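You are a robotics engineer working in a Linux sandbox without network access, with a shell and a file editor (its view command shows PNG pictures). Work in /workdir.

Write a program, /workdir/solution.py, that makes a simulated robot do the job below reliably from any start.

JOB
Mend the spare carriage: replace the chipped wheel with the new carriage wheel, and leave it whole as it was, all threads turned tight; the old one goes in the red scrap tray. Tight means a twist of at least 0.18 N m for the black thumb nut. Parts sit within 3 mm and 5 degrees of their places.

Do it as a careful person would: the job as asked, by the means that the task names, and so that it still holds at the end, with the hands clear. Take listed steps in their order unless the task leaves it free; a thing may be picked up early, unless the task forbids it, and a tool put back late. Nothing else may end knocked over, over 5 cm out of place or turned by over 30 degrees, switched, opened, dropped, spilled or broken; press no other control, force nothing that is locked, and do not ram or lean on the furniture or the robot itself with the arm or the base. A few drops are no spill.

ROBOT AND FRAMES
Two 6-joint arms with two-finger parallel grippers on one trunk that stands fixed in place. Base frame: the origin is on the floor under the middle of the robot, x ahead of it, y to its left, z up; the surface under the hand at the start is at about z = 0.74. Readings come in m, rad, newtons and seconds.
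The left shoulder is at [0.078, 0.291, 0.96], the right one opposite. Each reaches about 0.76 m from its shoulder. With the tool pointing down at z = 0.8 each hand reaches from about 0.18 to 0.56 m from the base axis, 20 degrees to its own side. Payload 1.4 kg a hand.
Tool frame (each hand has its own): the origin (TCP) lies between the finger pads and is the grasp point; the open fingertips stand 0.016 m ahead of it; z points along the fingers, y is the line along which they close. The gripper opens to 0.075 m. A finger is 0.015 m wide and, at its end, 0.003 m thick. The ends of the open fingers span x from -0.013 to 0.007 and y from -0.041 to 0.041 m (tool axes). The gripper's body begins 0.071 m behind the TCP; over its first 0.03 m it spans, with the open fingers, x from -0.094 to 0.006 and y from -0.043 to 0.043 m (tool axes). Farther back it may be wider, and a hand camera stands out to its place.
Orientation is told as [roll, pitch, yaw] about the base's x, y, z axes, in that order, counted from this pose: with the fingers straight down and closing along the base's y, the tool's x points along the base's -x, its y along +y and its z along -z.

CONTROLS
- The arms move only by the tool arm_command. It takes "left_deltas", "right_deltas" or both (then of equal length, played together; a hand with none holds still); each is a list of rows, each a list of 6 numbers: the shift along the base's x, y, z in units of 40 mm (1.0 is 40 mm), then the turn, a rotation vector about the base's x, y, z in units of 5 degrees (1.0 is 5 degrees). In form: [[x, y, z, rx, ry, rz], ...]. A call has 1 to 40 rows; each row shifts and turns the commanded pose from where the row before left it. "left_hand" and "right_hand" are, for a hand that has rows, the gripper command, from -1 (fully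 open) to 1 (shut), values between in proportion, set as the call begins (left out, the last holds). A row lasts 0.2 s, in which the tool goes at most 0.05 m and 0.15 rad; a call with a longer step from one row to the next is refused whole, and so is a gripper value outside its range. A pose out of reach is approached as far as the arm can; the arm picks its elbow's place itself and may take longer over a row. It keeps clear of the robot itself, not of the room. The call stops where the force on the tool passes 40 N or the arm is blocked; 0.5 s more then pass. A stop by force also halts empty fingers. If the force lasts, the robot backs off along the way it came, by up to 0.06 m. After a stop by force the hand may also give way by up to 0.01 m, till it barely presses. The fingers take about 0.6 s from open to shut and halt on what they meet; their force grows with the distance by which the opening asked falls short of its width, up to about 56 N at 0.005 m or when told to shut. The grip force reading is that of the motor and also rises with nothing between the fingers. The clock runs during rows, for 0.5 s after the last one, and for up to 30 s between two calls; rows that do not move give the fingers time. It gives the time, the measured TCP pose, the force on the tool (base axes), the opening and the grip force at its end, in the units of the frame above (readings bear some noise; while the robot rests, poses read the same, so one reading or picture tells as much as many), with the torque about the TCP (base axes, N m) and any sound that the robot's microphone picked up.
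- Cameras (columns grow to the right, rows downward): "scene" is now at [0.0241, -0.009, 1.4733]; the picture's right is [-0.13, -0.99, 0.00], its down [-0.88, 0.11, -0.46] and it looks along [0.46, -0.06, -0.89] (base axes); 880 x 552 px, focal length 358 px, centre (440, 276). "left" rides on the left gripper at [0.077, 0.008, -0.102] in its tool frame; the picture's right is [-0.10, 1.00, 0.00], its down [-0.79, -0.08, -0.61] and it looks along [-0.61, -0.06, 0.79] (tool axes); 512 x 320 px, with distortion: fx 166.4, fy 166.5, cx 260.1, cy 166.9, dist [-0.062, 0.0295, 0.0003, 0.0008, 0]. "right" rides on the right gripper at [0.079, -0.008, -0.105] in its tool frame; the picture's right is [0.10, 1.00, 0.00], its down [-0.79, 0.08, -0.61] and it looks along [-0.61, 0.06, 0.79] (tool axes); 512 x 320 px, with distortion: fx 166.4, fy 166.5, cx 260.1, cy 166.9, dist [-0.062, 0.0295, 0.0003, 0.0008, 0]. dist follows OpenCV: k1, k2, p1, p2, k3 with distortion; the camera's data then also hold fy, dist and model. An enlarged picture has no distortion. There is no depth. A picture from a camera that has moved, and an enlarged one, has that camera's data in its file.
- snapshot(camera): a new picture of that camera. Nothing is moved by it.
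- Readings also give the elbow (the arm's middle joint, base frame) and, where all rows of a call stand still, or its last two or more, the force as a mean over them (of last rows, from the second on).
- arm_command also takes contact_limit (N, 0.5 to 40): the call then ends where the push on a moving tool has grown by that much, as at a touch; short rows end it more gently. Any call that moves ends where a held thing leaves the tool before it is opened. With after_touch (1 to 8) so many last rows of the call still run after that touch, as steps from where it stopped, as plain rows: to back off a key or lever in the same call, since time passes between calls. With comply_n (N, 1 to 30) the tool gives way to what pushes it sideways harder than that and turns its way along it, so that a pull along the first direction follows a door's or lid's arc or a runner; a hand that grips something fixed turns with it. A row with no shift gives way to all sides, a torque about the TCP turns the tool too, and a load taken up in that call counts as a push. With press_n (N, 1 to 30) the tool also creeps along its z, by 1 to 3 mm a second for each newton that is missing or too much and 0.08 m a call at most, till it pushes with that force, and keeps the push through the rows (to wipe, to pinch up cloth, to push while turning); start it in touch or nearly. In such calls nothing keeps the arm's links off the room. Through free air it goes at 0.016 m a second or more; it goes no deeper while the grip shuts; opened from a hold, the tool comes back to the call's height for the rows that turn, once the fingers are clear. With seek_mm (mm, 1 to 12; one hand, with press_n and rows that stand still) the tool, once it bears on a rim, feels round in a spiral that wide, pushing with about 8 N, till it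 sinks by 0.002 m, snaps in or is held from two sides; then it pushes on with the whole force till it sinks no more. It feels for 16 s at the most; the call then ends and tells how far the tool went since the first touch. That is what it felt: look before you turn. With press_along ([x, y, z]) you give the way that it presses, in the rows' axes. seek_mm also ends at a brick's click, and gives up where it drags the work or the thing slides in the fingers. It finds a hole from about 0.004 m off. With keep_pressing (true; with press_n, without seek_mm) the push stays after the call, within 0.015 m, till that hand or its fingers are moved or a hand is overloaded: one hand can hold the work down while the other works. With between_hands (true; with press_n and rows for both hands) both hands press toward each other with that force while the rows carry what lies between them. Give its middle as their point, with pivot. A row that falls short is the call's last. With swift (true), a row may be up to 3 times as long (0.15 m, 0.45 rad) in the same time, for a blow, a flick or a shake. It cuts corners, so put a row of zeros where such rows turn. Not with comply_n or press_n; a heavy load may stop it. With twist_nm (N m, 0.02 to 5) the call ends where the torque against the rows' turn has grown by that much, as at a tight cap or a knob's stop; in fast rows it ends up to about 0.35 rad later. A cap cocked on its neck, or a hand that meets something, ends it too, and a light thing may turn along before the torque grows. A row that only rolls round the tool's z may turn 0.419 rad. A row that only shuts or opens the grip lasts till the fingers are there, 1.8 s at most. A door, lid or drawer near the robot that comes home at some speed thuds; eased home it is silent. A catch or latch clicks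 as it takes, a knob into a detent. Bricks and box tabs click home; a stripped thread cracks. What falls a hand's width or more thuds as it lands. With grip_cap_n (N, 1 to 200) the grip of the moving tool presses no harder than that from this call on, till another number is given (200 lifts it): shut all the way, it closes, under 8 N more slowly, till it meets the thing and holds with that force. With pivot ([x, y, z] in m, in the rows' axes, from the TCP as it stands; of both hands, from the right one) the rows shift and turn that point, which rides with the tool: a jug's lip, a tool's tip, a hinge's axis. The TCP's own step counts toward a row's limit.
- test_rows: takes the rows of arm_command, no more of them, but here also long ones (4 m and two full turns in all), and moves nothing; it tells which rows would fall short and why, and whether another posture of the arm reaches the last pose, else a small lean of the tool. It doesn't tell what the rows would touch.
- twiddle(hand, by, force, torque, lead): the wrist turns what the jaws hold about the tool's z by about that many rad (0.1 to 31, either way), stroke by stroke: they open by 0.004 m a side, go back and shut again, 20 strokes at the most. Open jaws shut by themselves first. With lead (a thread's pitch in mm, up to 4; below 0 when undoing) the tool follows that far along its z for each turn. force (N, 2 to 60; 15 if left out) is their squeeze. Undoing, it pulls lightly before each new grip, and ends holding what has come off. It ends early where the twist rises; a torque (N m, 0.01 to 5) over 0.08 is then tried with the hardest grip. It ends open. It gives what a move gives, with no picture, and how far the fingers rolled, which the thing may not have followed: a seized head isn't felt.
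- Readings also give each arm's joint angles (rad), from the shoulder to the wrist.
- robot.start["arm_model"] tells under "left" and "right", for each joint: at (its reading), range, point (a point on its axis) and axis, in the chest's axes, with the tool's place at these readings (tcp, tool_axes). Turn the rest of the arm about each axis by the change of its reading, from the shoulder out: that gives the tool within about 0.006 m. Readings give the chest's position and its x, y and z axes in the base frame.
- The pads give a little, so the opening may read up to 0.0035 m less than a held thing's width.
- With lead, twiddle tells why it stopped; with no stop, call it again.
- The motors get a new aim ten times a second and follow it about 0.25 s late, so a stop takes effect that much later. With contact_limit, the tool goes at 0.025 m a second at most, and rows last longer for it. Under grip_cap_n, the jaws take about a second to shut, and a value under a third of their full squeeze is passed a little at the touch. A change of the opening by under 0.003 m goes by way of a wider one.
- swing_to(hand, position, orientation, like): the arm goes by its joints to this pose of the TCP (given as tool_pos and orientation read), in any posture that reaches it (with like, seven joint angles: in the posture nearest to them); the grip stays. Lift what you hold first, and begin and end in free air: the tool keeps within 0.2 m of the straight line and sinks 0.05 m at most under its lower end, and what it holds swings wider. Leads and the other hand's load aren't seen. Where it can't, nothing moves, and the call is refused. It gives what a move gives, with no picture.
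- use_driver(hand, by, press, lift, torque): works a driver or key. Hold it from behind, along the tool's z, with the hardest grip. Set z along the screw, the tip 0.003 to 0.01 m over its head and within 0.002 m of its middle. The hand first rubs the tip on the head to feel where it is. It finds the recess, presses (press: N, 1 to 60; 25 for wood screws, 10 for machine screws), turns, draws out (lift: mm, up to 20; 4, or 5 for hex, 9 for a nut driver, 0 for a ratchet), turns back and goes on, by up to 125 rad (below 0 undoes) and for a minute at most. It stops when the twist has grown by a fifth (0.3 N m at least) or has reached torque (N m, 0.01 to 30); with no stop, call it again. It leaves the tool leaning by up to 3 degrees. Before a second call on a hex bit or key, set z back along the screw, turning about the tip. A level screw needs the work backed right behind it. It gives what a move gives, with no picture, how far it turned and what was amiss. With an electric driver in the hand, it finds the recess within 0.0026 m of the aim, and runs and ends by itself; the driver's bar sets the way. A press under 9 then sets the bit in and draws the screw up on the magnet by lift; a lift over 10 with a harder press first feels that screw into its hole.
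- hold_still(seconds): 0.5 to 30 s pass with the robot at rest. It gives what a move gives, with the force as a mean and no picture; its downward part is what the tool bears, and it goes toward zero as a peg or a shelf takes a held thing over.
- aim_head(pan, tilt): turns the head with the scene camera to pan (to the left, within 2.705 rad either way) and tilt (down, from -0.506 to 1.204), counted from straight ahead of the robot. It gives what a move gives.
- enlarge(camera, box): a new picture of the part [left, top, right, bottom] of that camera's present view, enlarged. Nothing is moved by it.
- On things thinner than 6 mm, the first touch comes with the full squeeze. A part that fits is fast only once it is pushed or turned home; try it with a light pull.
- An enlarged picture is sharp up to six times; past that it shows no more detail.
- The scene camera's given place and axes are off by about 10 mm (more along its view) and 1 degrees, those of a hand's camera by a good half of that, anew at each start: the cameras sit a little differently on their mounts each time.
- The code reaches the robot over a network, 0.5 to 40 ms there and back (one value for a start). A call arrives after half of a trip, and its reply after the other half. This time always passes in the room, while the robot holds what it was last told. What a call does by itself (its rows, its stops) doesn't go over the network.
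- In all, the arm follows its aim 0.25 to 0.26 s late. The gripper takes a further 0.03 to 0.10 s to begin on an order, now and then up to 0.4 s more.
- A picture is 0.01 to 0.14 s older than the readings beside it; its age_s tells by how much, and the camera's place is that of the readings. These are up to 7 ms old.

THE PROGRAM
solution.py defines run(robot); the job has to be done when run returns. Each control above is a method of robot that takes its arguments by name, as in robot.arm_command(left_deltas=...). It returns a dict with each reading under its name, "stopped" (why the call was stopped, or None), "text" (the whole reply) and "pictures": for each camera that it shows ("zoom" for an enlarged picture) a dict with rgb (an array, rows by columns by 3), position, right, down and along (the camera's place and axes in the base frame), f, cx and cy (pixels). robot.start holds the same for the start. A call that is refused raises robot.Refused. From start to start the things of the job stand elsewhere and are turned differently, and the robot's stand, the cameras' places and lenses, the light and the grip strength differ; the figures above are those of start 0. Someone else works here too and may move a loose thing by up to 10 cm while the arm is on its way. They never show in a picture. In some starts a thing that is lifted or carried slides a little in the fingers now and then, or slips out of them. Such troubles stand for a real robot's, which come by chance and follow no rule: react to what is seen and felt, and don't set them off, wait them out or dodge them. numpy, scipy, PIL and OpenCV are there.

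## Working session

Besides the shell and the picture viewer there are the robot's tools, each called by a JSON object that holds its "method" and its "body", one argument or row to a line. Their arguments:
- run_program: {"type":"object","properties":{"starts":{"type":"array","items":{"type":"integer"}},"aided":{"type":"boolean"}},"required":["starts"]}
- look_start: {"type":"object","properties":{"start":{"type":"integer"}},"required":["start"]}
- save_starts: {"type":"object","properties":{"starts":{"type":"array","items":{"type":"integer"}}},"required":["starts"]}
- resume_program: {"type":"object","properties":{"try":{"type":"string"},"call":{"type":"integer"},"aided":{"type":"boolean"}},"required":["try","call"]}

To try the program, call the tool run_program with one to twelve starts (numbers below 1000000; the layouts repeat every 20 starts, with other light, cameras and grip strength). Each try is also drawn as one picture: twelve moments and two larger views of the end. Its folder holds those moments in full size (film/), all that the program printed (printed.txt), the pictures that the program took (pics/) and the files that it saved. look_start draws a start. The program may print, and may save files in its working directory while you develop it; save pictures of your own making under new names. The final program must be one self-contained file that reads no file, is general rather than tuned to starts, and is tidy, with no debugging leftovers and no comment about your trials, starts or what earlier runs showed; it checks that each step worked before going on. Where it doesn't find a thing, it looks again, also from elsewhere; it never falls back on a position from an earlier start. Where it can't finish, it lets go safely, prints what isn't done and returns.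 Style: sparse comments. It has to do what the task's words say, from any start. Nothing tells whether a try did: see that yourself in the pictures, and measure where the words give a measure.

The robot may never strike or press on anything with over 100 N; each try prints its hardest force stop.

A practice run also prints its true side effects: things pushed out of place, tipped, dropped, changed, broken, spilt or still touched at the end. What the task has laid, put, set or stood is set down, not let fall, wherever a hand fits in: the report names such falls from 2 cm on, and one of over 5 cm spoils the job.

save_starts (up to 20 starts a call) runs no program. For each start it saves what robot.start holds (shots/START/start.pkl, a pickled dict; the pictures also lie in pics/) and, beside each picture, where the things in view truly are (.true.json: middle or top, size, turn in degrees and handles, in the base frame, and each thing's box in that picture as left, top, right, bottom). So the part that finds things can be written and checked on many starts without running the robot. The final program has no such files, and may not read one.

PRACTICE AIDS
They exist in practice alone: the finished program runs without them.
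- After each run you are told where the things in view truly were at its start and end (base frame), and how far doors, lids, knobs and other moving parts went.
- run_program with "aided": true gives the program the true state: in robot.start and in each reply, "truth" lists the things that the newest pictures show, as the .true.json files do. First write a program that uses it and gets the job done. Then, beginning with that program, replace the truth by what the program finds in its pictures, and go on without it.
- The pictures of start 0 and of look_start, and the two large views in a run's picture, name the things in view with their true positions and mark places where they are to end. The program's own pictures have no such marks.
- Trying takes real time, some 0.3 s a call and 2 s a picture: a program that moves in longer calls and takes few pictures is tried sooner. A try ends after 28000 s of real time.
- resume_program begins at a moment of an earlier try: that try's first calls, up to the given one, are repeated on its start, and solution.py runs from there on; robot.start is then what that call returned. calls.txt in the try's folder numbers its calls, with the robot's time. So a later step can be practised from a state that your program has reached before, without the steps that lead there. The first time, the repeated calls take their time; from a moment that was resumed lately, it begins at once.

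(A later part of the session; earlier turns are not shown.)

{"method": "run_program", "body": {
  "starts": [0],
  "aided": true
}}

```text
start 0: the program ran to its end; ended at 3 s after 10 calls; force stops 0; side effects: none; picture: runs/003_start0/film.png
truly, at the start (base frame, m): carriage wheel middle [0.267, 0.101, 0.747], turned 104.0 degrees; carriage wheel middle [0.426, -0.01, 0.779], turned -45.0 degrees; carriage wheel middle [0.477, 0.041, 0.779], turned -45.0 degrees; carriage wheel middle [0.395, 0.123, 0.779], turned -45.0 degrees; carriage cover plate middle [0.41, 0.057, 0.802], turned -45.0 degrees; black thumb nut middle [0.375, 0.092, 0.81], turned -45.0 degrees; black thumb nut middle [0.445, 0.021, 0.81], turned -45.0 degrees; chipped wheel middle [0.344, 0.072, 0.779], turned -45.0 degrees; red scrap tray top [0.578, -0.086, 0.744], turned -35.0 degrees; letter y cutout middle [0.207, 0.394, 0.748], turned -51.0 degrees; red scrap tray middle [0.578, -0.086, 0.755], turned -35.0 degrees; letter o cutout middle [0.262, 0.448, 0.748], turned -50.0 degrees; letter a cutout middle [0.157, 0.444, 0.748], turned -35.0 degrees; letter m cutout middle [0.316, 0.503, 0.748], turned -41.0 degrees; leaflet middle [0.629, 0.36, 0.873], turned -33.0 degrees; letter c cutout middle [0.211, 0.499, 0.748], turned -57.0 degrees
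truly, at the end (base frame, m): carriage wheel middle [0.267, 0.101, 0.747], turned 104.0 degrees; carriage wheel middle [0.426, -0.01, 0.779], turned -45.0 degrees; carriage wheel middle [0.477, 0.041, 0.779], turned -45.0 degrees; carriage wheel middle [0.395, 0.123, 0.779], turned -45.0 degrees; carriage cover plate middle [0.41, 0.057, 0.802], turned -45.0 degrees; brass collar middle [0.375, 0.092, 0.797], turned -45.0 degrees; black thumb nut middle [0.375, 0.092, 0.81], turned -45.0 degrees; black thumb nut middle [0.445, 0.021, 0.81], turned -45.0 degrees; chipped wheel middle [0.344, 0.072, 0.779], turned -45.0 degrees; red scrap tray top [0.578, -0.086, 0.744], turned -35.0 degrees; letter c cutout middle [0.211, 0.499, 0.748], turned -57.0 degrees; letter a cutout middle [0.157, 0.444, 0.748], turned -35.0 degrees; short frame strip middle [0.168, 0.546, 0.746], turned 45.0 degrees; letter o cutout middle [0.262, 0.448, 0.748], turned -50.0 degrees; letter g cutout middle [0.266, 0.553, 0.748], turned -54.0 degrees; letter y cutout middle [0.207, 0.394, 0.748], turned -51.0 degrees
 [-0.824, -0.003, 0.0, 1.751, 1.391, 1.573, -0.824]
left_elbow: [0.073, 0.3137, 1.2241]
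right_tool_pos: [0.253, -0.3514, 0.9986]
right_orientation: [-0.004, -0.002, 0.004]
right_contact_force: [0.0, -0.1, 0.3]
right_wrist_torque: [-0.01, -0.02, -0.01]
right_gripper_width: 0.075
right_finger_force: 0.1
right_joint angles: [-0.211, -0.113, 0.0, 1.859, 1.395, 1.573, -0.213]
right_elbow: [0.05, -0.2978, 1.2221]
left joints allow a turn about the tool's z of: [1.222, -3.142]
right joints allow a turn about the tool's z of: [2.443, -1.92]
chest position: [0.0001, 0.0002, 0.9598]
chest axes: [[1.0, 0.0, 0.0], [0.0, 1.0, 0.0], [0.0, 0.0, 1.0]]
head pan, tilt: [-0.127, 1.091] dict_keys(['stopped', 'text', 'time', 'left_tool_pos', 'left_orientation', 'left_contact_force', 'left_wrist_torque', 'left_gripper_width', 'left_finger_force', 'left_joint angles', 'left_elbow', 'right_tool_pos', 'right_orientation', 'right_contact_force', 'right_wrist_torque', 'right_gripper_width', 'right_finger_force', 'right_joint angles', 'right_elbow', "left joints allow a turn about the tool's z of", "right joints allow a turn about the tool's z of", 'chest position', 'chest axes', 'head pan, tilt', 'truth', 'pictures']) dict_keys([])
taken dict_keys(['stopped', 'text', 'taken', 'truth', 'pictures'])
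2.12 times; it has an f, cx and cy of its own {'position': array([ 0.0241, -0.009 ,  1.4733]), 'right': array([-0.1269, -0.9919,  0.    ]), 'down': array([-0.88  ,  0.1126, -0.4615]), 'along': array([ 0.4578, -0.0586, -0.8871]), 'f': 760.3, 'cx': 868.9, 'cy': 484.1, 'age_s': 0.124, 'rgb': (552, 880, 3)}
5.41 times; it has an f, cx and cy of its own {'position': array([ 0.0241, -0.009 ,  1.4733]), 'right': array([-0.1269, -0.9919,  0.    ]), 'down': array([-0.8799,  0.1126, -0.4616]), 'along': array([ 0.4578, -0.0586, -0.8871]), 'f': 1938.0, 'cx': 732.2, 'cy': 308.5, 'age_s': 0.11, 'rgb': (552, 880, 3)}
1.55 times; it has an f, cx and cy of its own {'position': array([0.1229, 0.5074, 1.1017]), 'right': array([0.0953, 0.9954, 0.0053]), 'down': array([ 0.786 , -0.0785,  0.6132]), 'along': array([ 0.6108, -0.0542, -0.7899]), 'f': 258.1, 'cx': 262.9, 'cy': 106.6, 'age_s': 0.118, 'rgb': (320, 512, 3)}
0.97 times; it has an f, cx and cy of its own {'position': array([0.1229, 0.5074, 1.1017]), 'right': array([0.0952, 0.9954, 0.0053]), 'down': array([ 0.786 , -0.0784,  0.6133]), 'along': array([ 0.6109, -0.0542, -0.7899]), 'f': 161.0, 'cx': 259.4, 'cy': 166.9, 'age_s': 0.105, 'rgb': (320, 512, 3)}
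```

```bash
cd /workdir; ls runs/003_start0/pics; cat runs/003_start0/calls.txt | cut -c1-300; cat > dev/tile.py <<'E'
import sys
from PIL import Image,ImageDraw
out=sys.argv[1]; cols=int(sys.argv[2]); fs=sys.argv[3:]
ims=[Image.open(f).convert('RGB') for f in fs]
w=max(i.width for i in ims);h=max(i.height for i in ims)
rows=(len(ims)+cols-1)//cols
M=Image.new('RGB',(w*cols,h*rows))
for k,(i,f) in enumerate(zip(ims,fs)):
    ImageDraw.Draw(i).text((3,3),'/'.join(f.split('/')[-3:]).replace('/pics',''),fill=(255,255,0))
    M.paste(i,((k%cols)*w,(k//cols)*h))
M.save(out)
E
python3 dev/tile.py dev/t.png 2 runs/003_start0/pics/00[3-8]*.png
```

```text
000_left.json
000_left.png
000_right.json
000_right.png
000_scene.json
000_scene.png
002_scene.json
002_scene.png
003_zoom.json
003_zoom.png
004_zoom.json
004_zoom.png
005_zoom.json
005_zoom.png
006_zoom.json
006_zoom.png
007_zoom.json
007_zoom.png
008_zoom.json
008_zoom.png
009_zoom.json
009_zoom.png
010_zoom.json
010_zoom.png
1 2.5 s arm_command
2 2.6 s snapshot
3 2.6 s enlarge
4 2.6 s enlarge
5 2.6 s enlarge
6 2.7 s enlarge
7 2.7 s enlarge
8 2.7 s enlarge
9 2.7 s enlarge
10 2.8 s enlarge
```

View /workdir/dev/t.png

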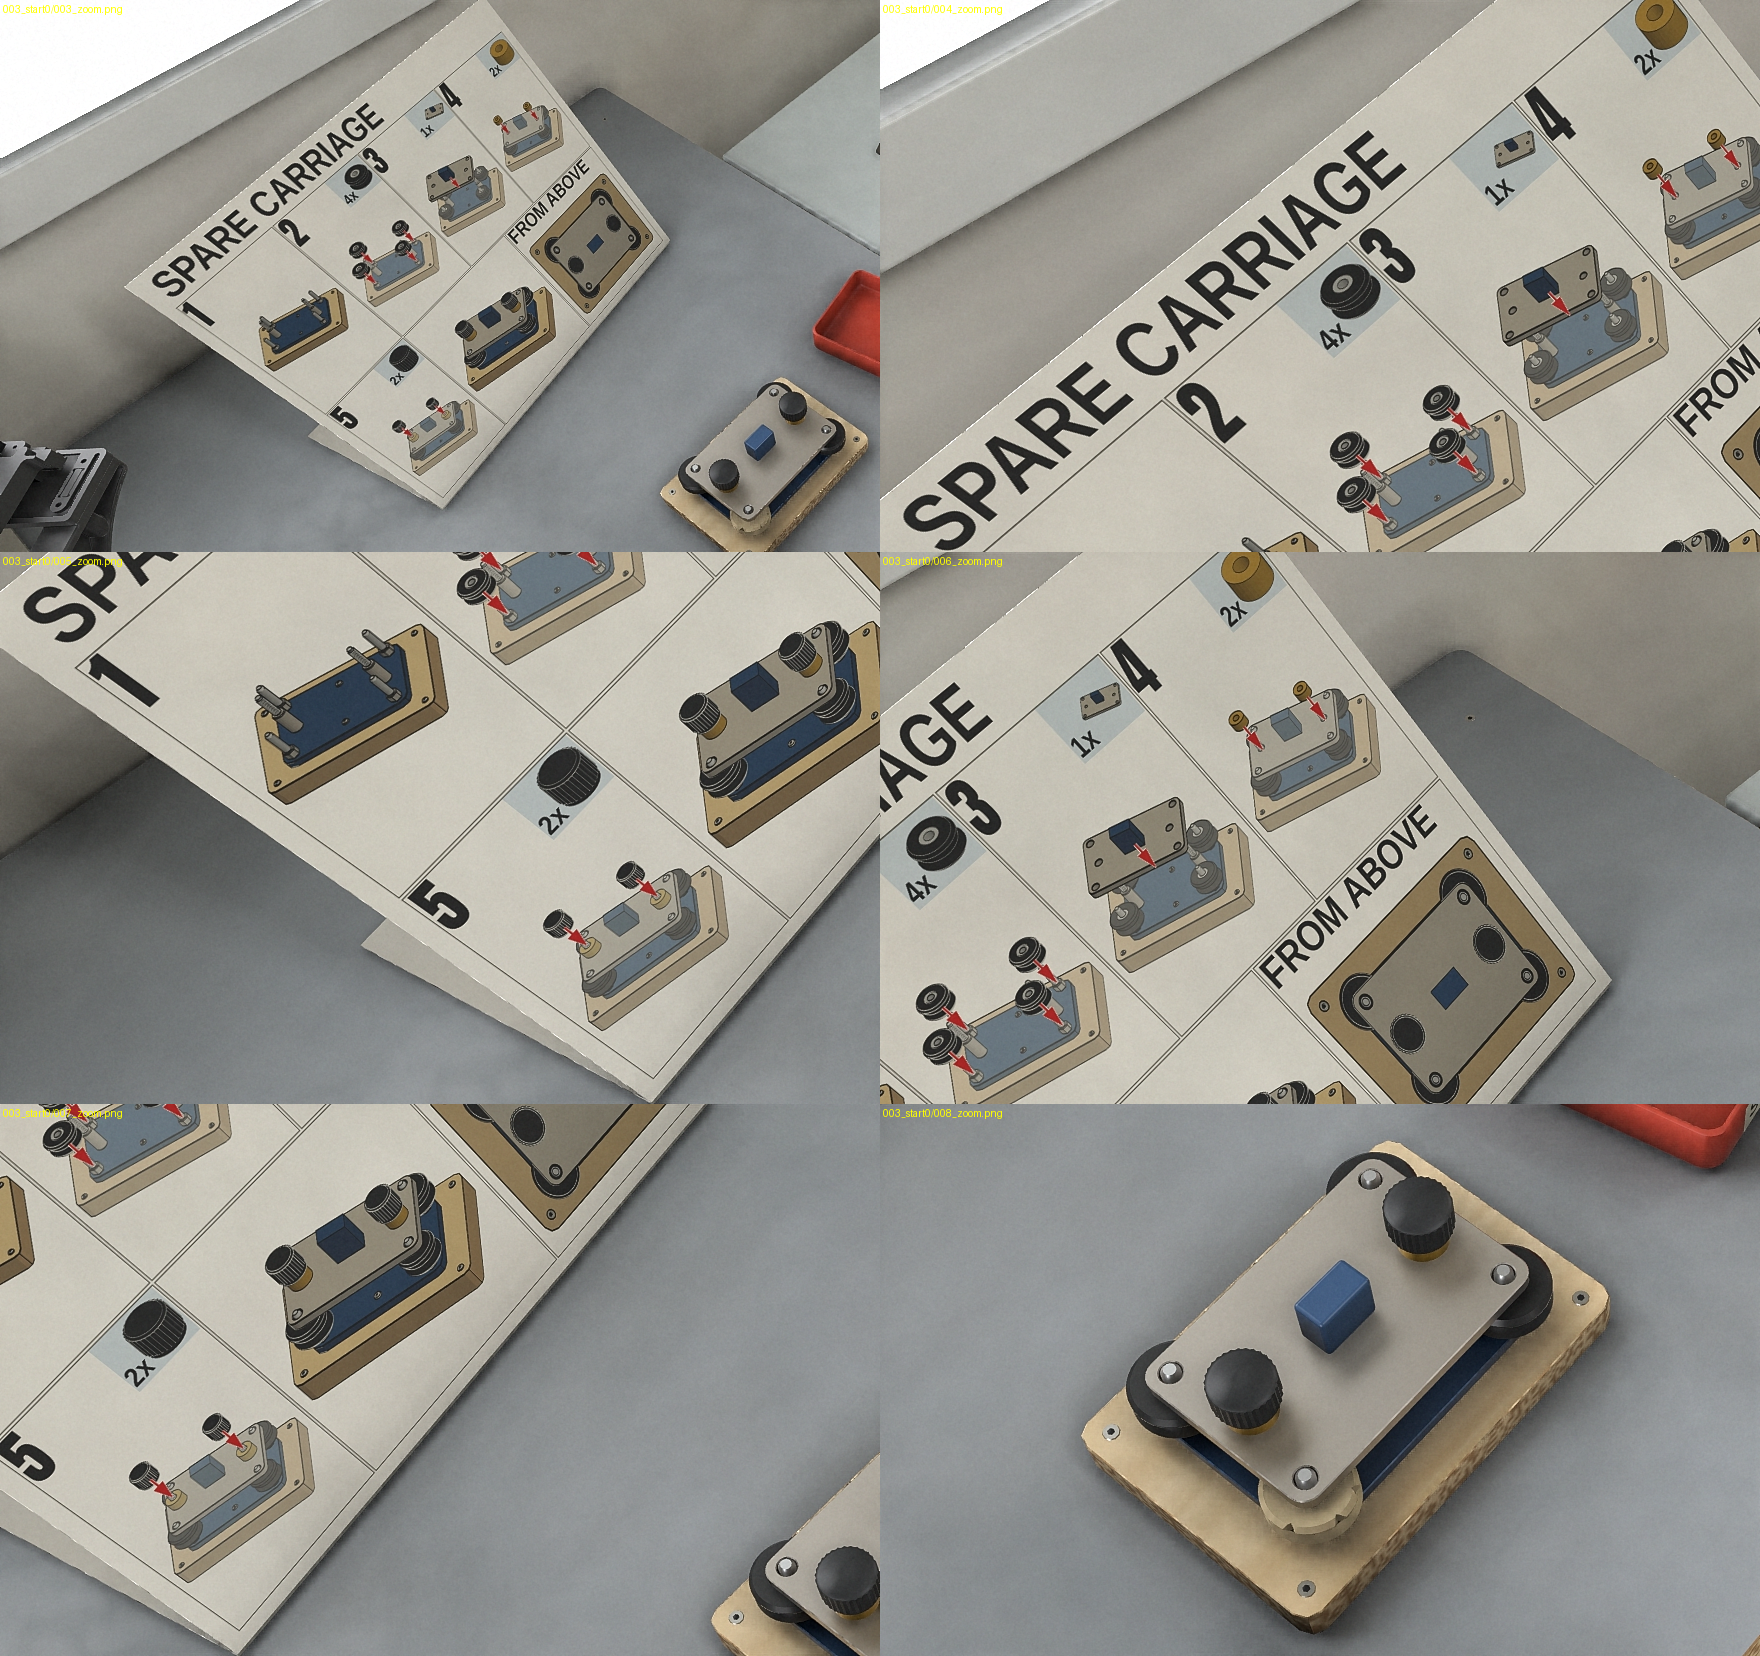

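```bash
cd /workdir; cat > dev/lib0.py <<'E'
import numpy as np, pickle
from scipy.spatial.transform import Rotation as Rot
R0=np.diag([-1.,1,-1])
np.set_printoptions(precision=4,suppress=True,linewidth=160)
def ori(rpy): return Rot.from_euler('xyz',rpy).as_matrix()@R0
def proj(p,X):
    d=np.array(X)-p['position']
    z=d@p['along']
    return np.array([p['cx']+p['f']*(d@p['right'])/z,p['cy']+p['f']*(d@p['down'])/z])
class Bot:
    def __init__(s,robot):
        s.r=robot; s.last=dict(robot.start); s.log=[]; s.n=0
    def call(s,name,**kw):
        r=getattr(s.r,name)(**kw); s.n+=1
        if 'left_tool_pos' in r: s.last=r
        e={k:v for k,v in r.items() if k!='pictures'}
        e['pictures']={c:{k:v for k,v in p.items() if k!='rgb'} for c,p in r['pictures'].items()}
        s.log.append((s.n,name,kw,e,{k:v for k,v in s.last.items() if k not in('pictures','text','truth')}))
        return r
    def save(s): pickle.dump(s.log,open('log.pkl','wb'))
    def pose(s,h): return np.array(s.last[h+'_tool_pos']),ori(s.last[h+'_orientation'])
    def show(s,h,tag=''):
        l=s.last
        print(s.n,tag,'t',l['time'],l[h+'_tool_pos'],l[h+'_orientation'],'F',l[h+'_contact_force'],'T',l[h+'_wrist_torque'],'w',l[h+'_gripper_width'],l[h+'_finger_force'],l['stopped'])
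        ex=[x for x in l['text'].split('\n') if not x.startswith(('left','right','time','chest','head'))]
        if ex: print('    ',ex)
    def rel(s,h,d,w=(0,0,0),n=None,grip=None,still=0,**kw):
        d=np.array(d,float);w=np.array(w,float)
        if n is None: n=int(max(1,np.ceil(np.linalg.norm(d)/0.03),np.ceil(np.linalg.norm(w)/0.12)))
        rows=[list(d/n/0.04)+list(np.degrees(w)/n/5)]*n+[[0]*6]*still
        kw[h+'_deltas']=rows
        if grip is not None: kw[h+'_hand']=grip
        return s.call('arm_command',**kw)
    def go(s,h,p,R=None,**kw):
        p0,Rn=s.pose(h)
        w=np.zeros(3) if R is None else Rot.from_matrix(R@Rn.T).as_rotvec()
        return s.rel(h,np.array(p)-p0,w,**kw)
    def zoom(s,cam,u,half):
        return s.call('enlarge',camera=cam,box=[int(u[0]-half*1.6),int(u[1]-half),int(u[0]+half*1.6),int(u[1]+half)])['pictures']['zoom']
def G(w): return float(1-2*w/0.075)
E
cat > dev/e1.py <<'E'
def run(robot):
    b=Bot(robot); s=robot.start
    T={t['name']:t for t in s['truth']}
    c=np.array(T['carriage cover plate']['centre'])
    sc=s['pictures']['scene']
    b.go('right',[0.25,-0.35,1.0]); b.show('right')
    h='left'
    for k in range(3):
        b.rel(h,[0,0,0]); b.show(h,'zero')
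    for k in range(8):
        b.rel(h,[0.0005,0,0]); b.show(h,'x+.5')
    for k in range(8):
        b.rel(h,[-0.0005,0,0]); b.show(h,'x-.5')
    for z in (0.92,0.87,0.85):
        b.go(h,[c[0],c[1],z],ori([0,0,-np.pi/4])); b.show(h,'go')
        b.call('snapshot',camera=h)
        b.zoom('scene',proj(sc,[c[0],c[1],0.83]),70)
    for w in (0.075,0.05,0.03,0.015,0.0):
        b.rel(h,[0,0,0],grip=G(w),still=3); b.show(h,'grip')
        b.zoom(h,(260,167),80)
    b.save()
E
cat dev/lib0.py dev/e1.py > solution.py
```

```text
(no output)
```

{"method": "run_program", "body": {
  "starts": [0],
  "aided": true
}}

```text
start 0: the program ran to its end; ended at 27 s after 39 calls; force stops 0; side effects: none; picture: runs/004_start0/film.png
truly, at the start (base frame, m): carriage wheel middle [0.267, 0.101, 0.747], turned 104.0 degrees; carriage wheel middle [0.426, -0.01, 0.779], turned -45.0 degrees; carriage wheel middle [0.477, 0.041, 0.779], turned -45.0 degrees; carriage wheel middle [0.395, 0.123, 0.779], turned -45.0 degrees; carriage cover plate middle [0.41, 0.057, 0.802], turned -45.0 degrees; black thumb nut middle [0.375, 0.092, 0.81], turned -45.0 degrees; black thumb nut middle [0.445, 0.021, 0.81], turned -45.0 degrees; chipped wheel middle [0.344, 0.072, 0.779], turned -45.0 degrees; red scrap tray top [0.578, -0.086, 0.744], turned -35.0 degrees; letter y cutout middle [0.207, 0.394, 0.748], turned -51.0 degrees; red scrap tray middle [0.578, -0.086, 0.755], turned -35.0 degrees; letter o cutout middle [0.262, 0.448, 0.748], turned -50.0 degrees; letter a cutout middle [0.157, 0.444, 0.748], turned -35.0 degrees; letter m cutout middle [0.316, 0.503, 0.748], turned -41.0 degrees; leaflet middle [0.629, 0.36, 0.873], turned -33.0 degrees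; letter c cutout middle [0.211, 0.499, 0.748], turned -57.0 degrees
truly, at the end (base frame, m): carriage wheel middle [0.267, 0.101, 0.747], turned 104.0 degrees; carriage wheel middle [0.426, -0.01, 0.779], turned -45.0 degrees; carriage wheel middle [0.477, 0.041, 0.779], turned -45.0 degrees; carriage wheel middle [0.395, 0.123, 0.779], turned -45.0 degrees; carriage cover plate middle [0.41, 0.057, 0.802], turned -45.0 degrees; brass collar middle [0.445, 0.021, 0.797], turned -45.0 degrees; black thumb nut middle [0.375, 0.092, 0.81], turned -45.0 degrees; black thumb nut middle [0.445, 0.021, 0.81], turned -45.0 degrees; chipped wheel middle [0.344, 0.072, 0.779], turned -45.0 degrees; red scrap tray top [0.578, -0.086, 0.744], turned -35.0 degrees; red scrap tray middle [0.578, -0.086, 0.755], turned -35.0 degrees; leaflet middle [0.629, 0.36, 0.873], turned -33.0 degrees; letter y cutout middle [0.207, 0.394, 0.748], turned -51.0 degrees; letter o cutout middle [0.262, 0.448, 0.748], turned -50.0 degrees
5 t 7.2 [0.2898, 0.1683, 0.9852] [-0.009, -0.003, 0.002] F [-0.3, -0.1, -0.1] T [0.0, 0.0, 0.01] w 0.075 0.1 None
9 x+.5 t 7.9 [0.2898, 0.1682, 0.9852] [-0.011, -0.003, 0.002] F [-1.1, 0.1, -1.1] T [0.0, 0.04, 0.0] w 0.075 0.0 None
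10 x+.5 t 8.6 [0.2902, 0.1684, 0.985] [-0.009, -0.003, 0.003] F [-1.4, -0.3, -1.3] T [0.01, -0.01, -0.03] w 0.075 0.0 None
11 x+.5 t 9.4 [0.2903, 0.1683, 0.9851] [-0.009, -0.003, 0.003] F [-0.9, 0.3, -1.1] T [0.0, 0.02, 0.03] w 0.075 0.2 None
12 x+.5 t 10.1 [0.2906, 0.1683, 0.9849] [-0.009, -0.003, 0.003] F [-0.8, 0.3, -1.2] T [-0.02, -0.03, 0.04] w 0.075 0.0 None
13 x-.5 t 10.8 [0.2905, 0.1683, 0.9849] [-0.009, -0.003, 0.003] F [-0.5, 0.1, -0.6] T [-0.04, 0.02, 0.0] w 0.075 0.1 None
14 x-.5 t 11.5 [0.2906, 0.1682, 0.985] [-0.009, -0.003, 0.003] F [-1.0, 0.3, -0.1] T [0.03, 0.01, -0.02] w 0.075 0.2 None
15 x-.5 t 12.2 [0.2905, 0.168, 0.9851] [-0.009, -0.003, 0.003] F [0.1, 0.6, -0.6] T [-0.03, -0.05, 0.0] w 0.075 0.1 None
16 x-.5 t 13.0 [0.2905, 0.168, 0.9851] [-0.009, -0.003, 0.003] F [-0.5, 0.4, 0.6] T [0.0, -0.01, 0.01] w 0.075 0.1 None
17 x-.5 t 13.7 [0.2904, 0.1678, 0.9852] [-0.01, -0.003, 0.002] F [0.6, -0.1, 0.4] T [-0.04, -0.02, -0.02] w 0.075 0.0 None
18 x-.5 t 14.4 [0.2904, 0.1678, 0.985] [-0.01, -0.003, 0.002] F [0.8, 1.5, -0.3] T [0.0, -0.01, -0.03] w 0.075 0.0 None
19 x-.5 t 15.1 [0.2904, 0.1678, 0.985] [-0.01, -0.003, 0.002] F [0.0, 0.6, 0.7] T [-0.02, 0.02, 0.0] w 0.075 0.1 None
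20 x-.5 t 15.9 [0.2901, 0.1673, 0.9851] [-0.01, -0.003, 0.0] F [0.3, 0.8, 0.0] T [0.02, 0.0, 0.03] w 0.075 0.0 None
21 go t 17.8 [0.4092, 0.0597, 0.9206] [-0.002, -0.004, -0.771] F [-3.1, 2.3, 0.3] T [-0.01, 0.03, 0.0] w 0.075 0.1 None
24 go t 18.8 [0.4125, 0.0553, 0.8746] [0.0, -0.009, -0.785] F [0.9, -0.7, -0.8] T [0.04, -0.01, 0.03] w 0.075 0.0 None
27 go t 19.5 [0.4095, 0.0565, 0.8517] [0.0, 0.002, -0.791] F [-0.4, 0.5, 1.7] T [-0.03, -0.01, 0.01] w 0.075 0.0 None
30 grip t 20.9 [0.4094, 0.0565, 0.8517] [0.0, 0.002, -0.791] F [0.4, -0.2, 0.1] T [0.02, 0.04, -0.01] w 0.075 0.1 None
32 grip t 22.4 [0.4096, 0.0564, 0.8514] [0.0, 0.002, -0.791] F [0.2, 0.7, 1.1] T [0.0, 0.04, 0.0] w 0.05 0.0 None
34 grip t 24.0 [0.4098, 0.0561, 0.8512] [0.0, 0.0, -0.791] F [0.3, 0.6, 0.5] T [0.02, 0.0, 0.0] w 0.03 0.0 None
36 grip t 25.7 [0.4089, 0.0566, 0.8495] [-0.002, 0.004, -0.791] F [0.7, -0.6, 0.0] T [-0.02, 0.02, 0.0] w 0.015 0.1 None
38 grip t 27.2 [0.409, 0.0566, 0.8482] [0.0, 0.004, -0.791] F [-0.3, 0.1, 0.7] T [-0.03, 0.01, 0.0] w 0.0 43.1 None
```

```bash
cd /workdir; D=$(ls -d runs/* | tail -1); ls $D $D/pics; cat $D/printed.txt
```

```text
runs/004_start0:
calls.txt
film
film.png
log.pkl
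pics
printed.txt
solution.py

runs/004_start0/pics:
000_left.json
000_left.png
000_right.json
000_right.png
000_scene.json
000_scene.png
025_left.json
025_left.png
026_zoom.json
026_zoom.png
028_left.json
028_left.png
029_zoom.json
029_zoom.png
031_left.json
031_left.png
032_zoom.json
032_zoom.png
035_zoom.json
035_zoom.png
037_zoom.json
037_zoom.png
039_zoom.json
039_zoom.png
041_zoom.json
041_zoom.png
044_zoom.json
044_zoom.png
1  t 2.1 [0.2531, -0.3505, 0.9994] [-0.003, -0.003, 0.002] F [0.9, -1.2, 1.1] T [-0.02, -0.03, -0.01] w 0.075 0.0 None
2 zero t 2.9 [0.2895, 0.1679, 0.9851] [-0.011, -0.003, 0.0] F [-0.2, 0.4, 0.2] T [0.0, 0.04, 0.02] w 0.075 0.1 None
3 zero t 3.6 [0.2895, 0.1679, 0.9851] [-0.011, -0.003, 0.0] F [0.7, 0.5, -0.7] T [0.03, 0.01, 0.0] w 0.075 0.1 None
4 zero t 4.3 [0.2895, 0.1679, 0.9851] [-0.011, -0.003, 0.0] F [0.5, 0.5, 0.7] T [-0.01, -0.02, 0.03] w 0.075 0.2 None
5 x+.5 t 5.0 [0.2895, 0.1679, 0.9851] [-0.011, -0.003, 0.0] F [0.5, 0.3, -0.1] T [0.01, 0.01, 0.0] w 0.075 0.1 None
6 x+.5 t 5.8 [0.2896, 0.1681, 0.9851] [-0.011, -0.003, 0.002] F [-0.4, -0.1, 0.5] T [0.0, -0.02, -0.02] w 0.075 0.0 None
7 x+.5 t 6.5 [0.2897, 0.1681, 0.9851] [-0.011, -0.003, 0.002] F [-0.2, -0.4, -0.5] T [-0.02, 0.0, 0.0] w 0.075 0.1 None
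8 x+.5 t 7.2 [0.2898, 0.1683, 0.9852] [-0.009, -0.003, 0.002] F [-0.3, -0.1, -0.1] T [0.0, 0.0, 0.01] w 0.075 0.1 None
9 x+.5 t 7.9 [0.2898, 0.1682, 0.9852] [-0.011, -0.003, 0.002] F [-1.1, 0.1, -1.1] T [0.0, 0.04, 0.0] w 0.075 0.0 None
10 x+.5 t 8.6 [0.2902, 0.1684, 0.985] [-0.009, -0.003, 0.003] F [-1.4, -0.3, -1.3] T [0.01, -0.01, -0.03] w 0.075 0.0 None
11 x+.5 t 9.4 [0.2903, 0.1683, 0.9851] [-0.009, -0.003, 0.003] F [-0.9, 0.3, -1.1] T [0.0, 0.02, 0.03] w 0.075 0.2 None
12 x+.5 t 10.1 [0.2906, 0.1683, 0.9849] [-0.009, -0.003, 0.003] F [-0.8, 0.3, -1.2] T [-0.02, -0.03, 0.04] w 0.075 0.0 None
13 x-.5 t 10.8 [0.2905, 0.1683, 0.9849] [-0.009, -0.003, 0.003] F [-0.5, 0.1, -0.6] T [-0.04, 0.02, 0.0] w 0.075 0.1 None
14 x-.5 t 11.5 [0.2906, 0.1682, 0.985] [-0.009, -0.003, 0.003] F [-1.0, 0.3, -0.1] T [0.03, 0.01, -0.02] w 0.075 0.2 None
15 x-.5 t 12.2 [0.2905, 0.168, 0.9851] [-0.009, -0.003, 0.003] F [0.1, 0.6, -0.6] T [-0.03, -0.05, 0.0] w 0.075 0.1 None
16 x-.5 t 13.0 [0.2905, 0.168, 0.9851] [-0.009, -0.003, 0.003] F [-0.5, 0.4, 0.6] T [0.0, -0.01, 0.01] w 0.075 0.1 None
17 x-.5 t 13.7 [0.2904, 0.1678, 0.9852] [-0.01, -0.003, 0.002] F [0.6, -0.1, 0.4] T [-0.04, -0.02, -0.02] w 0.075 0.0 None
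18 x-.5 t 14.4 [0.2904, 0.1678, 0.985] [-0.01, -0.003, 0.002] F [0.8, 1.5, -0.3] T [0.0, -0.01, -0.03] w 0.075 0.0 None
19 x-.5 t 15.1 [0.2904, 0.1678, 0.985] [-0.01, -0.003, 0.002] F [0.0, 0.6, 0.7] T [-0.02, 0.02, 0.0] w 0.075 0.1 None
20 x-.5 t 15.9 [0.2901, 0.1673, 0.9851] [-0.01, -0.003, 0.0] F [0.3, 0.8, 0.0] T [0.02, 0.0, 0.03] w 0.075 0.0 None
21 go t 17.8 [0.4092, 0.0597, 0.9206] [-0.002, -0.004, -0.771] F [-3.1, 2.3, 0.3] T [-0.01, 0.03, 0.0] w 0.075 0.1 None
24 go t 18.8 [0.4125, 0.0553, 0.8746] [0.0, -0.009, -0.785] F [0.9, -0.7, -0.8] T [0.04, -0.01, 0.03] w 0.075 0.0 None
27 go t 19.5 [0.4095, 0.0565, 0.8517] [0.0, 0.002, -0.791] F [-0.4, 0.5, 1.7] T [-0.03, -0.01, 0.01] w 0.075 0.0 None
30 grip t 20.9 [0.4094, 0.0565, 0.8517] [0.0, 0.002, -0.791] F [0.4, -0.2, 0.1] T [0.02, 0.04, -0.01] w 0.075 0.1 None
32 grip t 22.4 [0.4096, 0.0564, 0.8514] [0.0, 0.002, -0.791] F [0.2, 0.7, 1.1] T [0.0, 0.04, 0.0] w 0.05 0.0 None
34 grip t 24.0 [0.4098, 0.0561, 0.8512] [0.0, 0.0, -0.791] F [0.3, 0.6, 0.5] T [0.02, 0.0, 0.0] w 0.03 0.0 None
36 grip t 25.7 [0.4089, 0.0566, 0.8495] [-0.002, 0.004, -0.791] F [0.7, -0.6, 0.0] T [-0.02, 0.02, 0.0] w 0.015 0.1 None
38 grip t 27.2 [0.409, 0.0566, 0.8482] [0.0, 0.004, -0.791] F [-0.3, 0.1, 0.7] T [-0.03, 0.01, 0.0] w 0.0 43.1 None
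```

```bash
cd /workdir; D=runs/004_start0; cat $D/calls.txt | tr '\n' ';'; python3 dev/tile.py dev/t.png 3 $D/pics/0{25,28,31}_left.png $D/pics/0{35,37,39,41,44}_zoom.png; python3 dev/tile.py dev/t2.png 2 $D/pics/0{26,29,32}_zoom.png
```

```text
1 2.1 s arm_command;2 2.9 s arm_command;3 3.6 s arm_command;4 4.3 s arm_command;5 5.0 s arm_command;6 5.8 s arm_command;7 6.5 s arm_command;8 7.2 s arm_command;9 7.9 s arm_command;10 8.6 s arm_command;11 9.4 s arm_command;12 10.1 s arm_command;13 10.8 s arm_command;14 11.5 s arm_command;15 12.2 s arm_command;16 13.0 s arm_command;17 13.7 s arm_command;18 14.4 s arm_command;19 15.1 s arm_command;20 15.9 s arm_command;21 17.8 s arm_command;22 17.8 s snapshot;23 17.8 s enlarge;24 18.8 s arm_command;25 18.8 s snapshot;26 18.8 s enlarge;27 19.5 s arm_command;28 19.5 s snapshot;29 19.6 s enlarge;30 20.9 s arm_command;31 20.9 s enlarge;32 22.4 s arm_command;33 22.4 s enlarge;34 24.0 s arm_command;35 24.0 s enlarge;36 25.7 s arm_command;37 25.7 s enlarge;38 27.2 s arm_command;39 27.2 s enlarge;
```

View /workdir/dev/t.png

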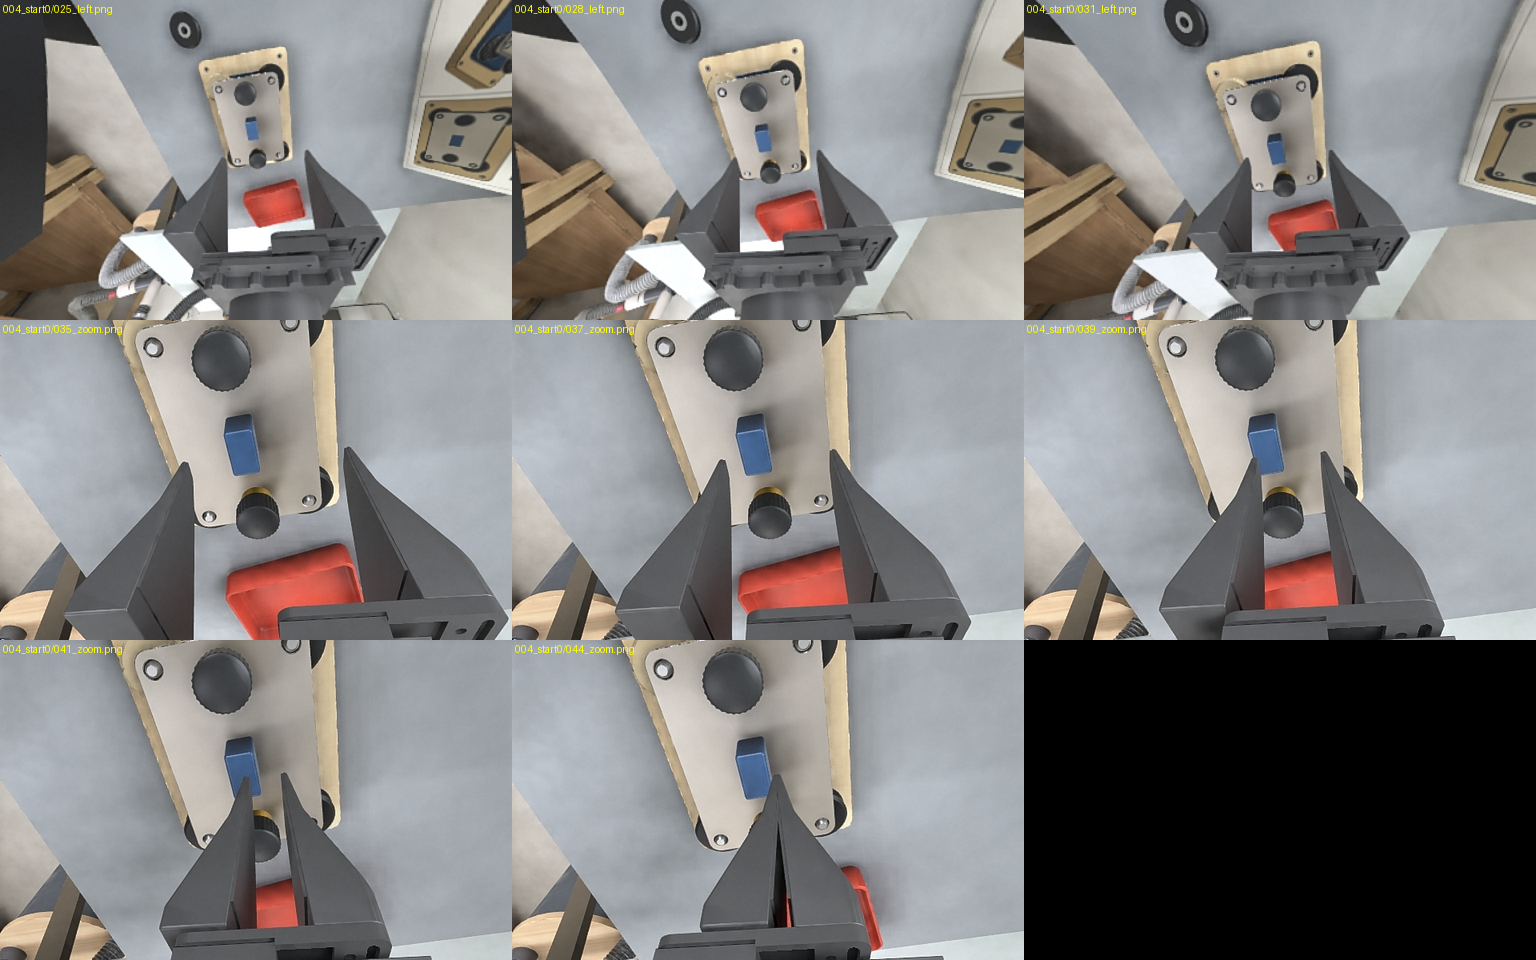

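View /workdir/dev/t2.png

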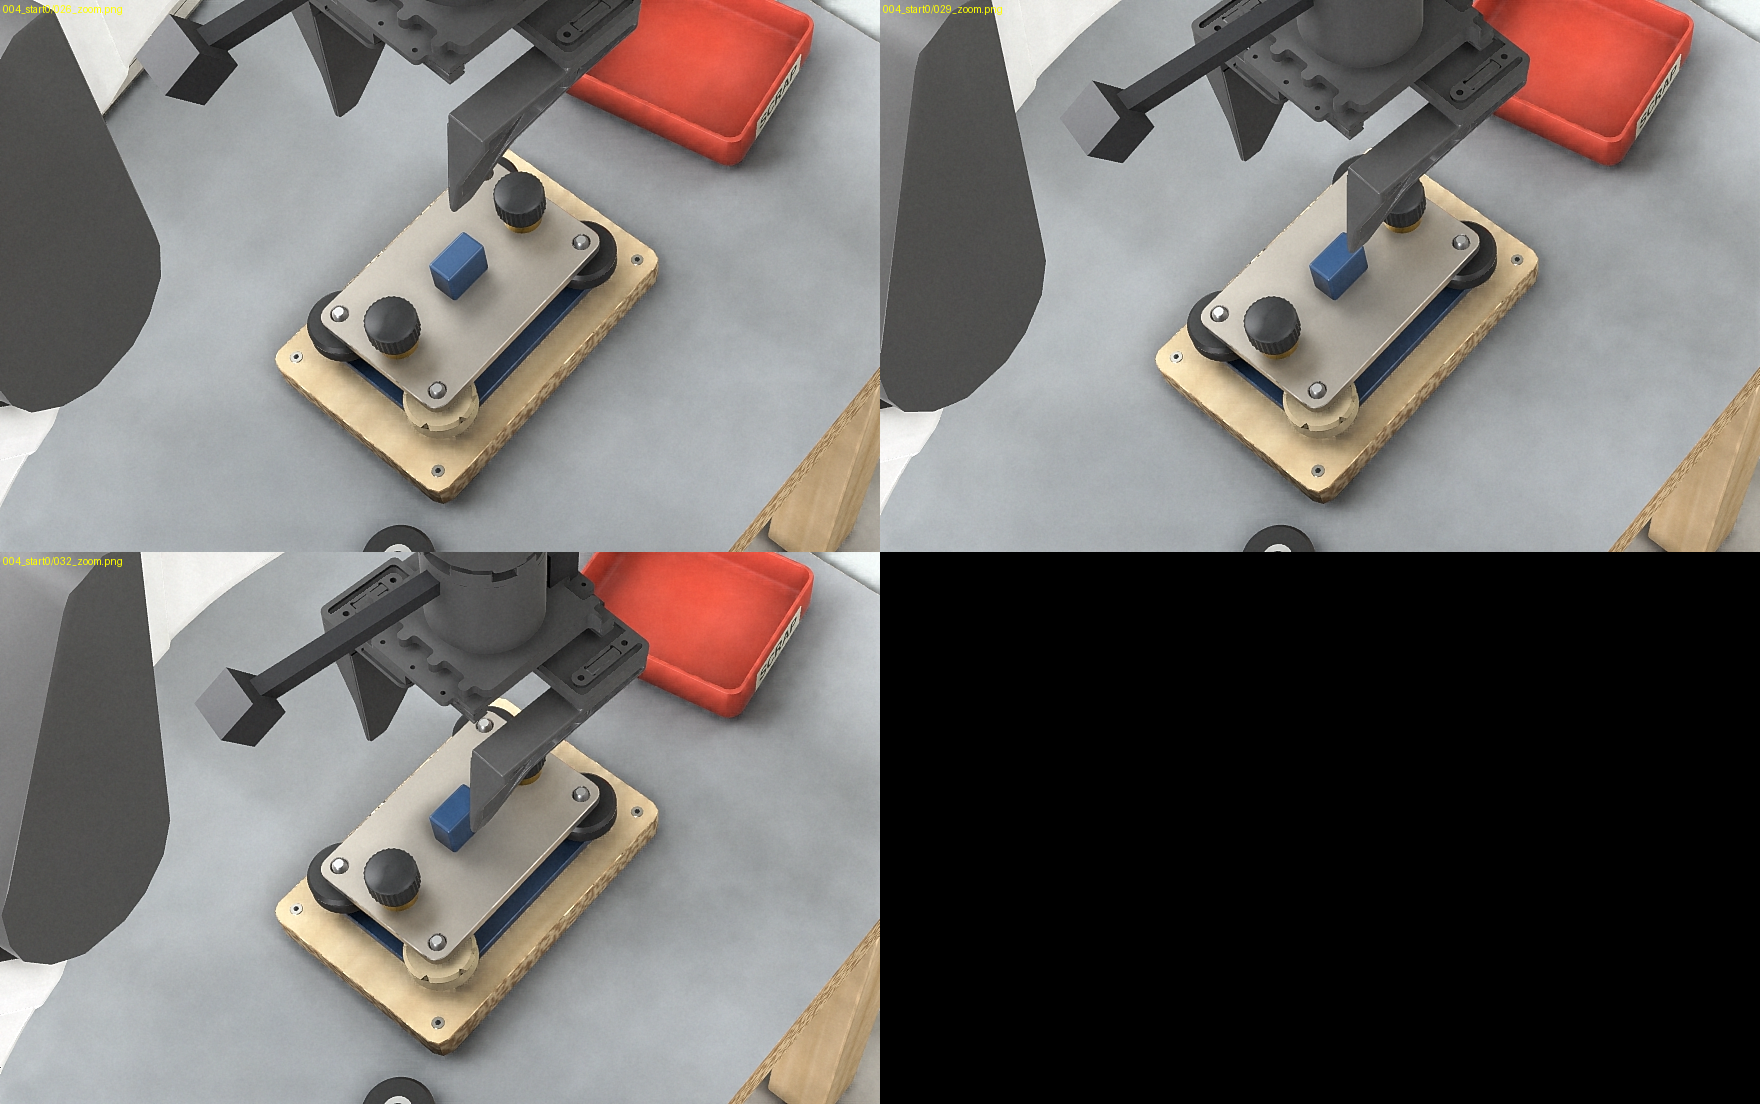

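View /workdir/runs/004_start0/film.png

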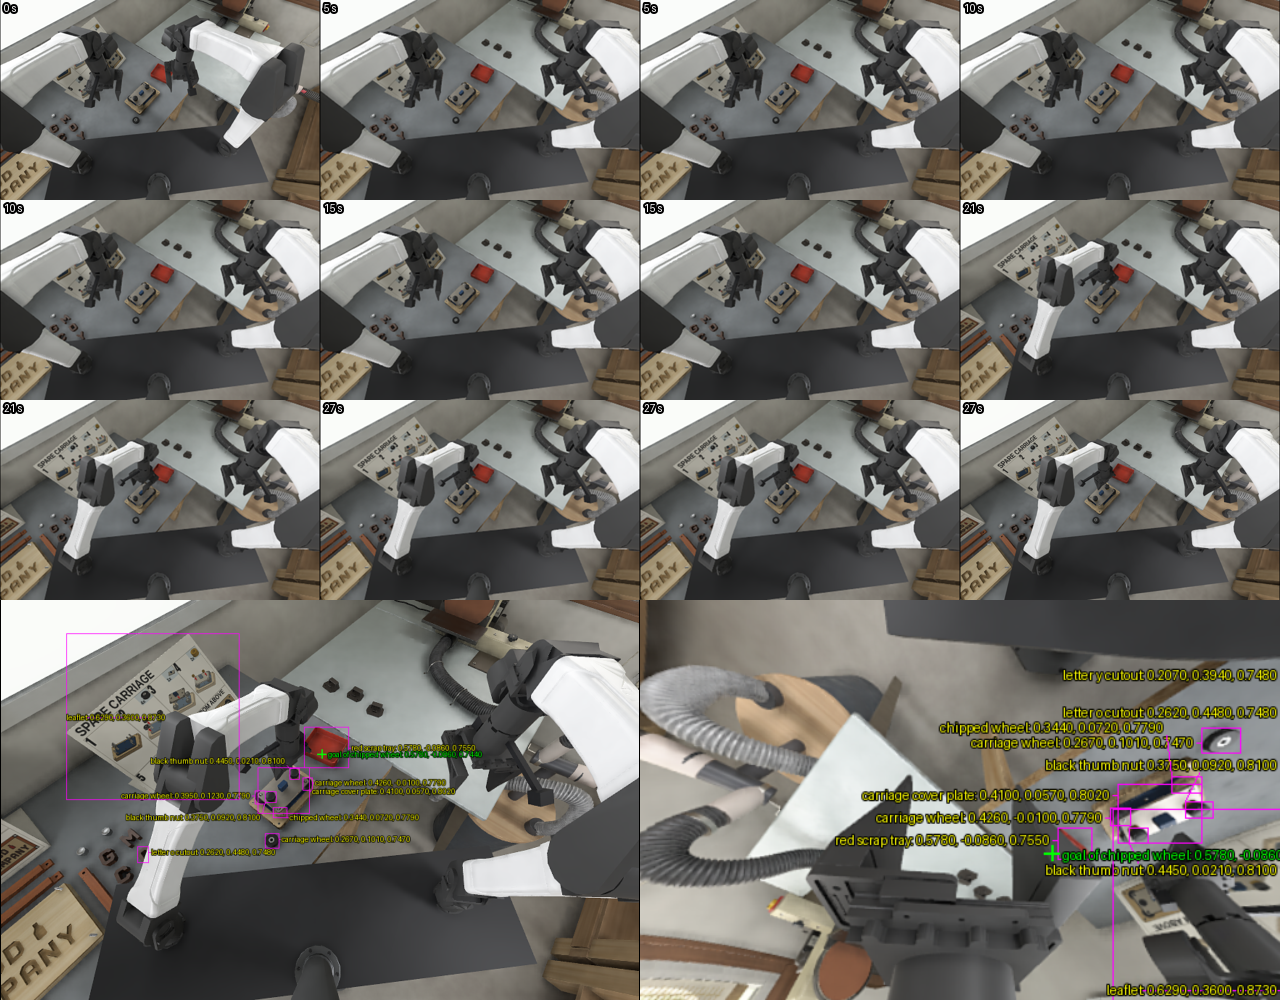

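```bash
cd /workdir; cat > dev/e2.py <<'E'
def run(robot):
    b=Bot(robot); s=robot.start
    T={t['name']:t for t in s['truth']}
    c=np.array(T['carriage cover plate']['centre'])
    b.go('right',[0.25,-0.35,1.0])
    h='left'
    cmd=np.array([c[0],c[1],0.9]); Rc=ori([0,0,-np.pi/4])
    def sh(tag):
        p,R=b.pose(h)
        print(b.n,tag,b.last['time'],'err mm',((p-cmd)*1000).round(1),'deg',np.degrees(Rot.from_matrix(R@Rc.T).as_rotvec()).round(2),'F',b.last[h+'_contact_force'],b.last[h+'_joint angles'])
    b.go(h,cmd,Rc); sh('go')
    for k in range(3): b.call('hold_still',seconds=2); sh('hold')
    for k in range(4): b.rel(h,[0,0,0],still=5); sh('zero')
    for d in ([.01,0,0],[0,.01,0],[0,0,-.02],[0,0,.02],[-.003,0,0],[0,-.003,0],[0,0,-.003]):
        cmd=cmd+d; b.rel(h,d); sh(str(d))
        b.call('hold_still',seconds=2); sh('hold')
        for k in range(2): b.rel(h,[0,0,0],still=5); sh('zero')
    for d in ([.01,0,0],[0,.01,0],[0,0,-.02],[0,0,.02],[-.003,0,0],[0,-.003,0],[0,0,-.003]):
        cmd=cmd+d; b.rel(h,d,n=10); sh('slow'+str(d))
        b.rel(h,[0,0,0],still=15); sh('zero')
    b.rel(h,[0,0,0],grip=0.5,still=3); sh('grip')
    b.rel(h,[0,0,0],grip=-0.5,still=3); sh('grip')
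    b.save()
E
cat dev/lib0.py dev/e2.py > solution.py
```

```text
(no output)
```

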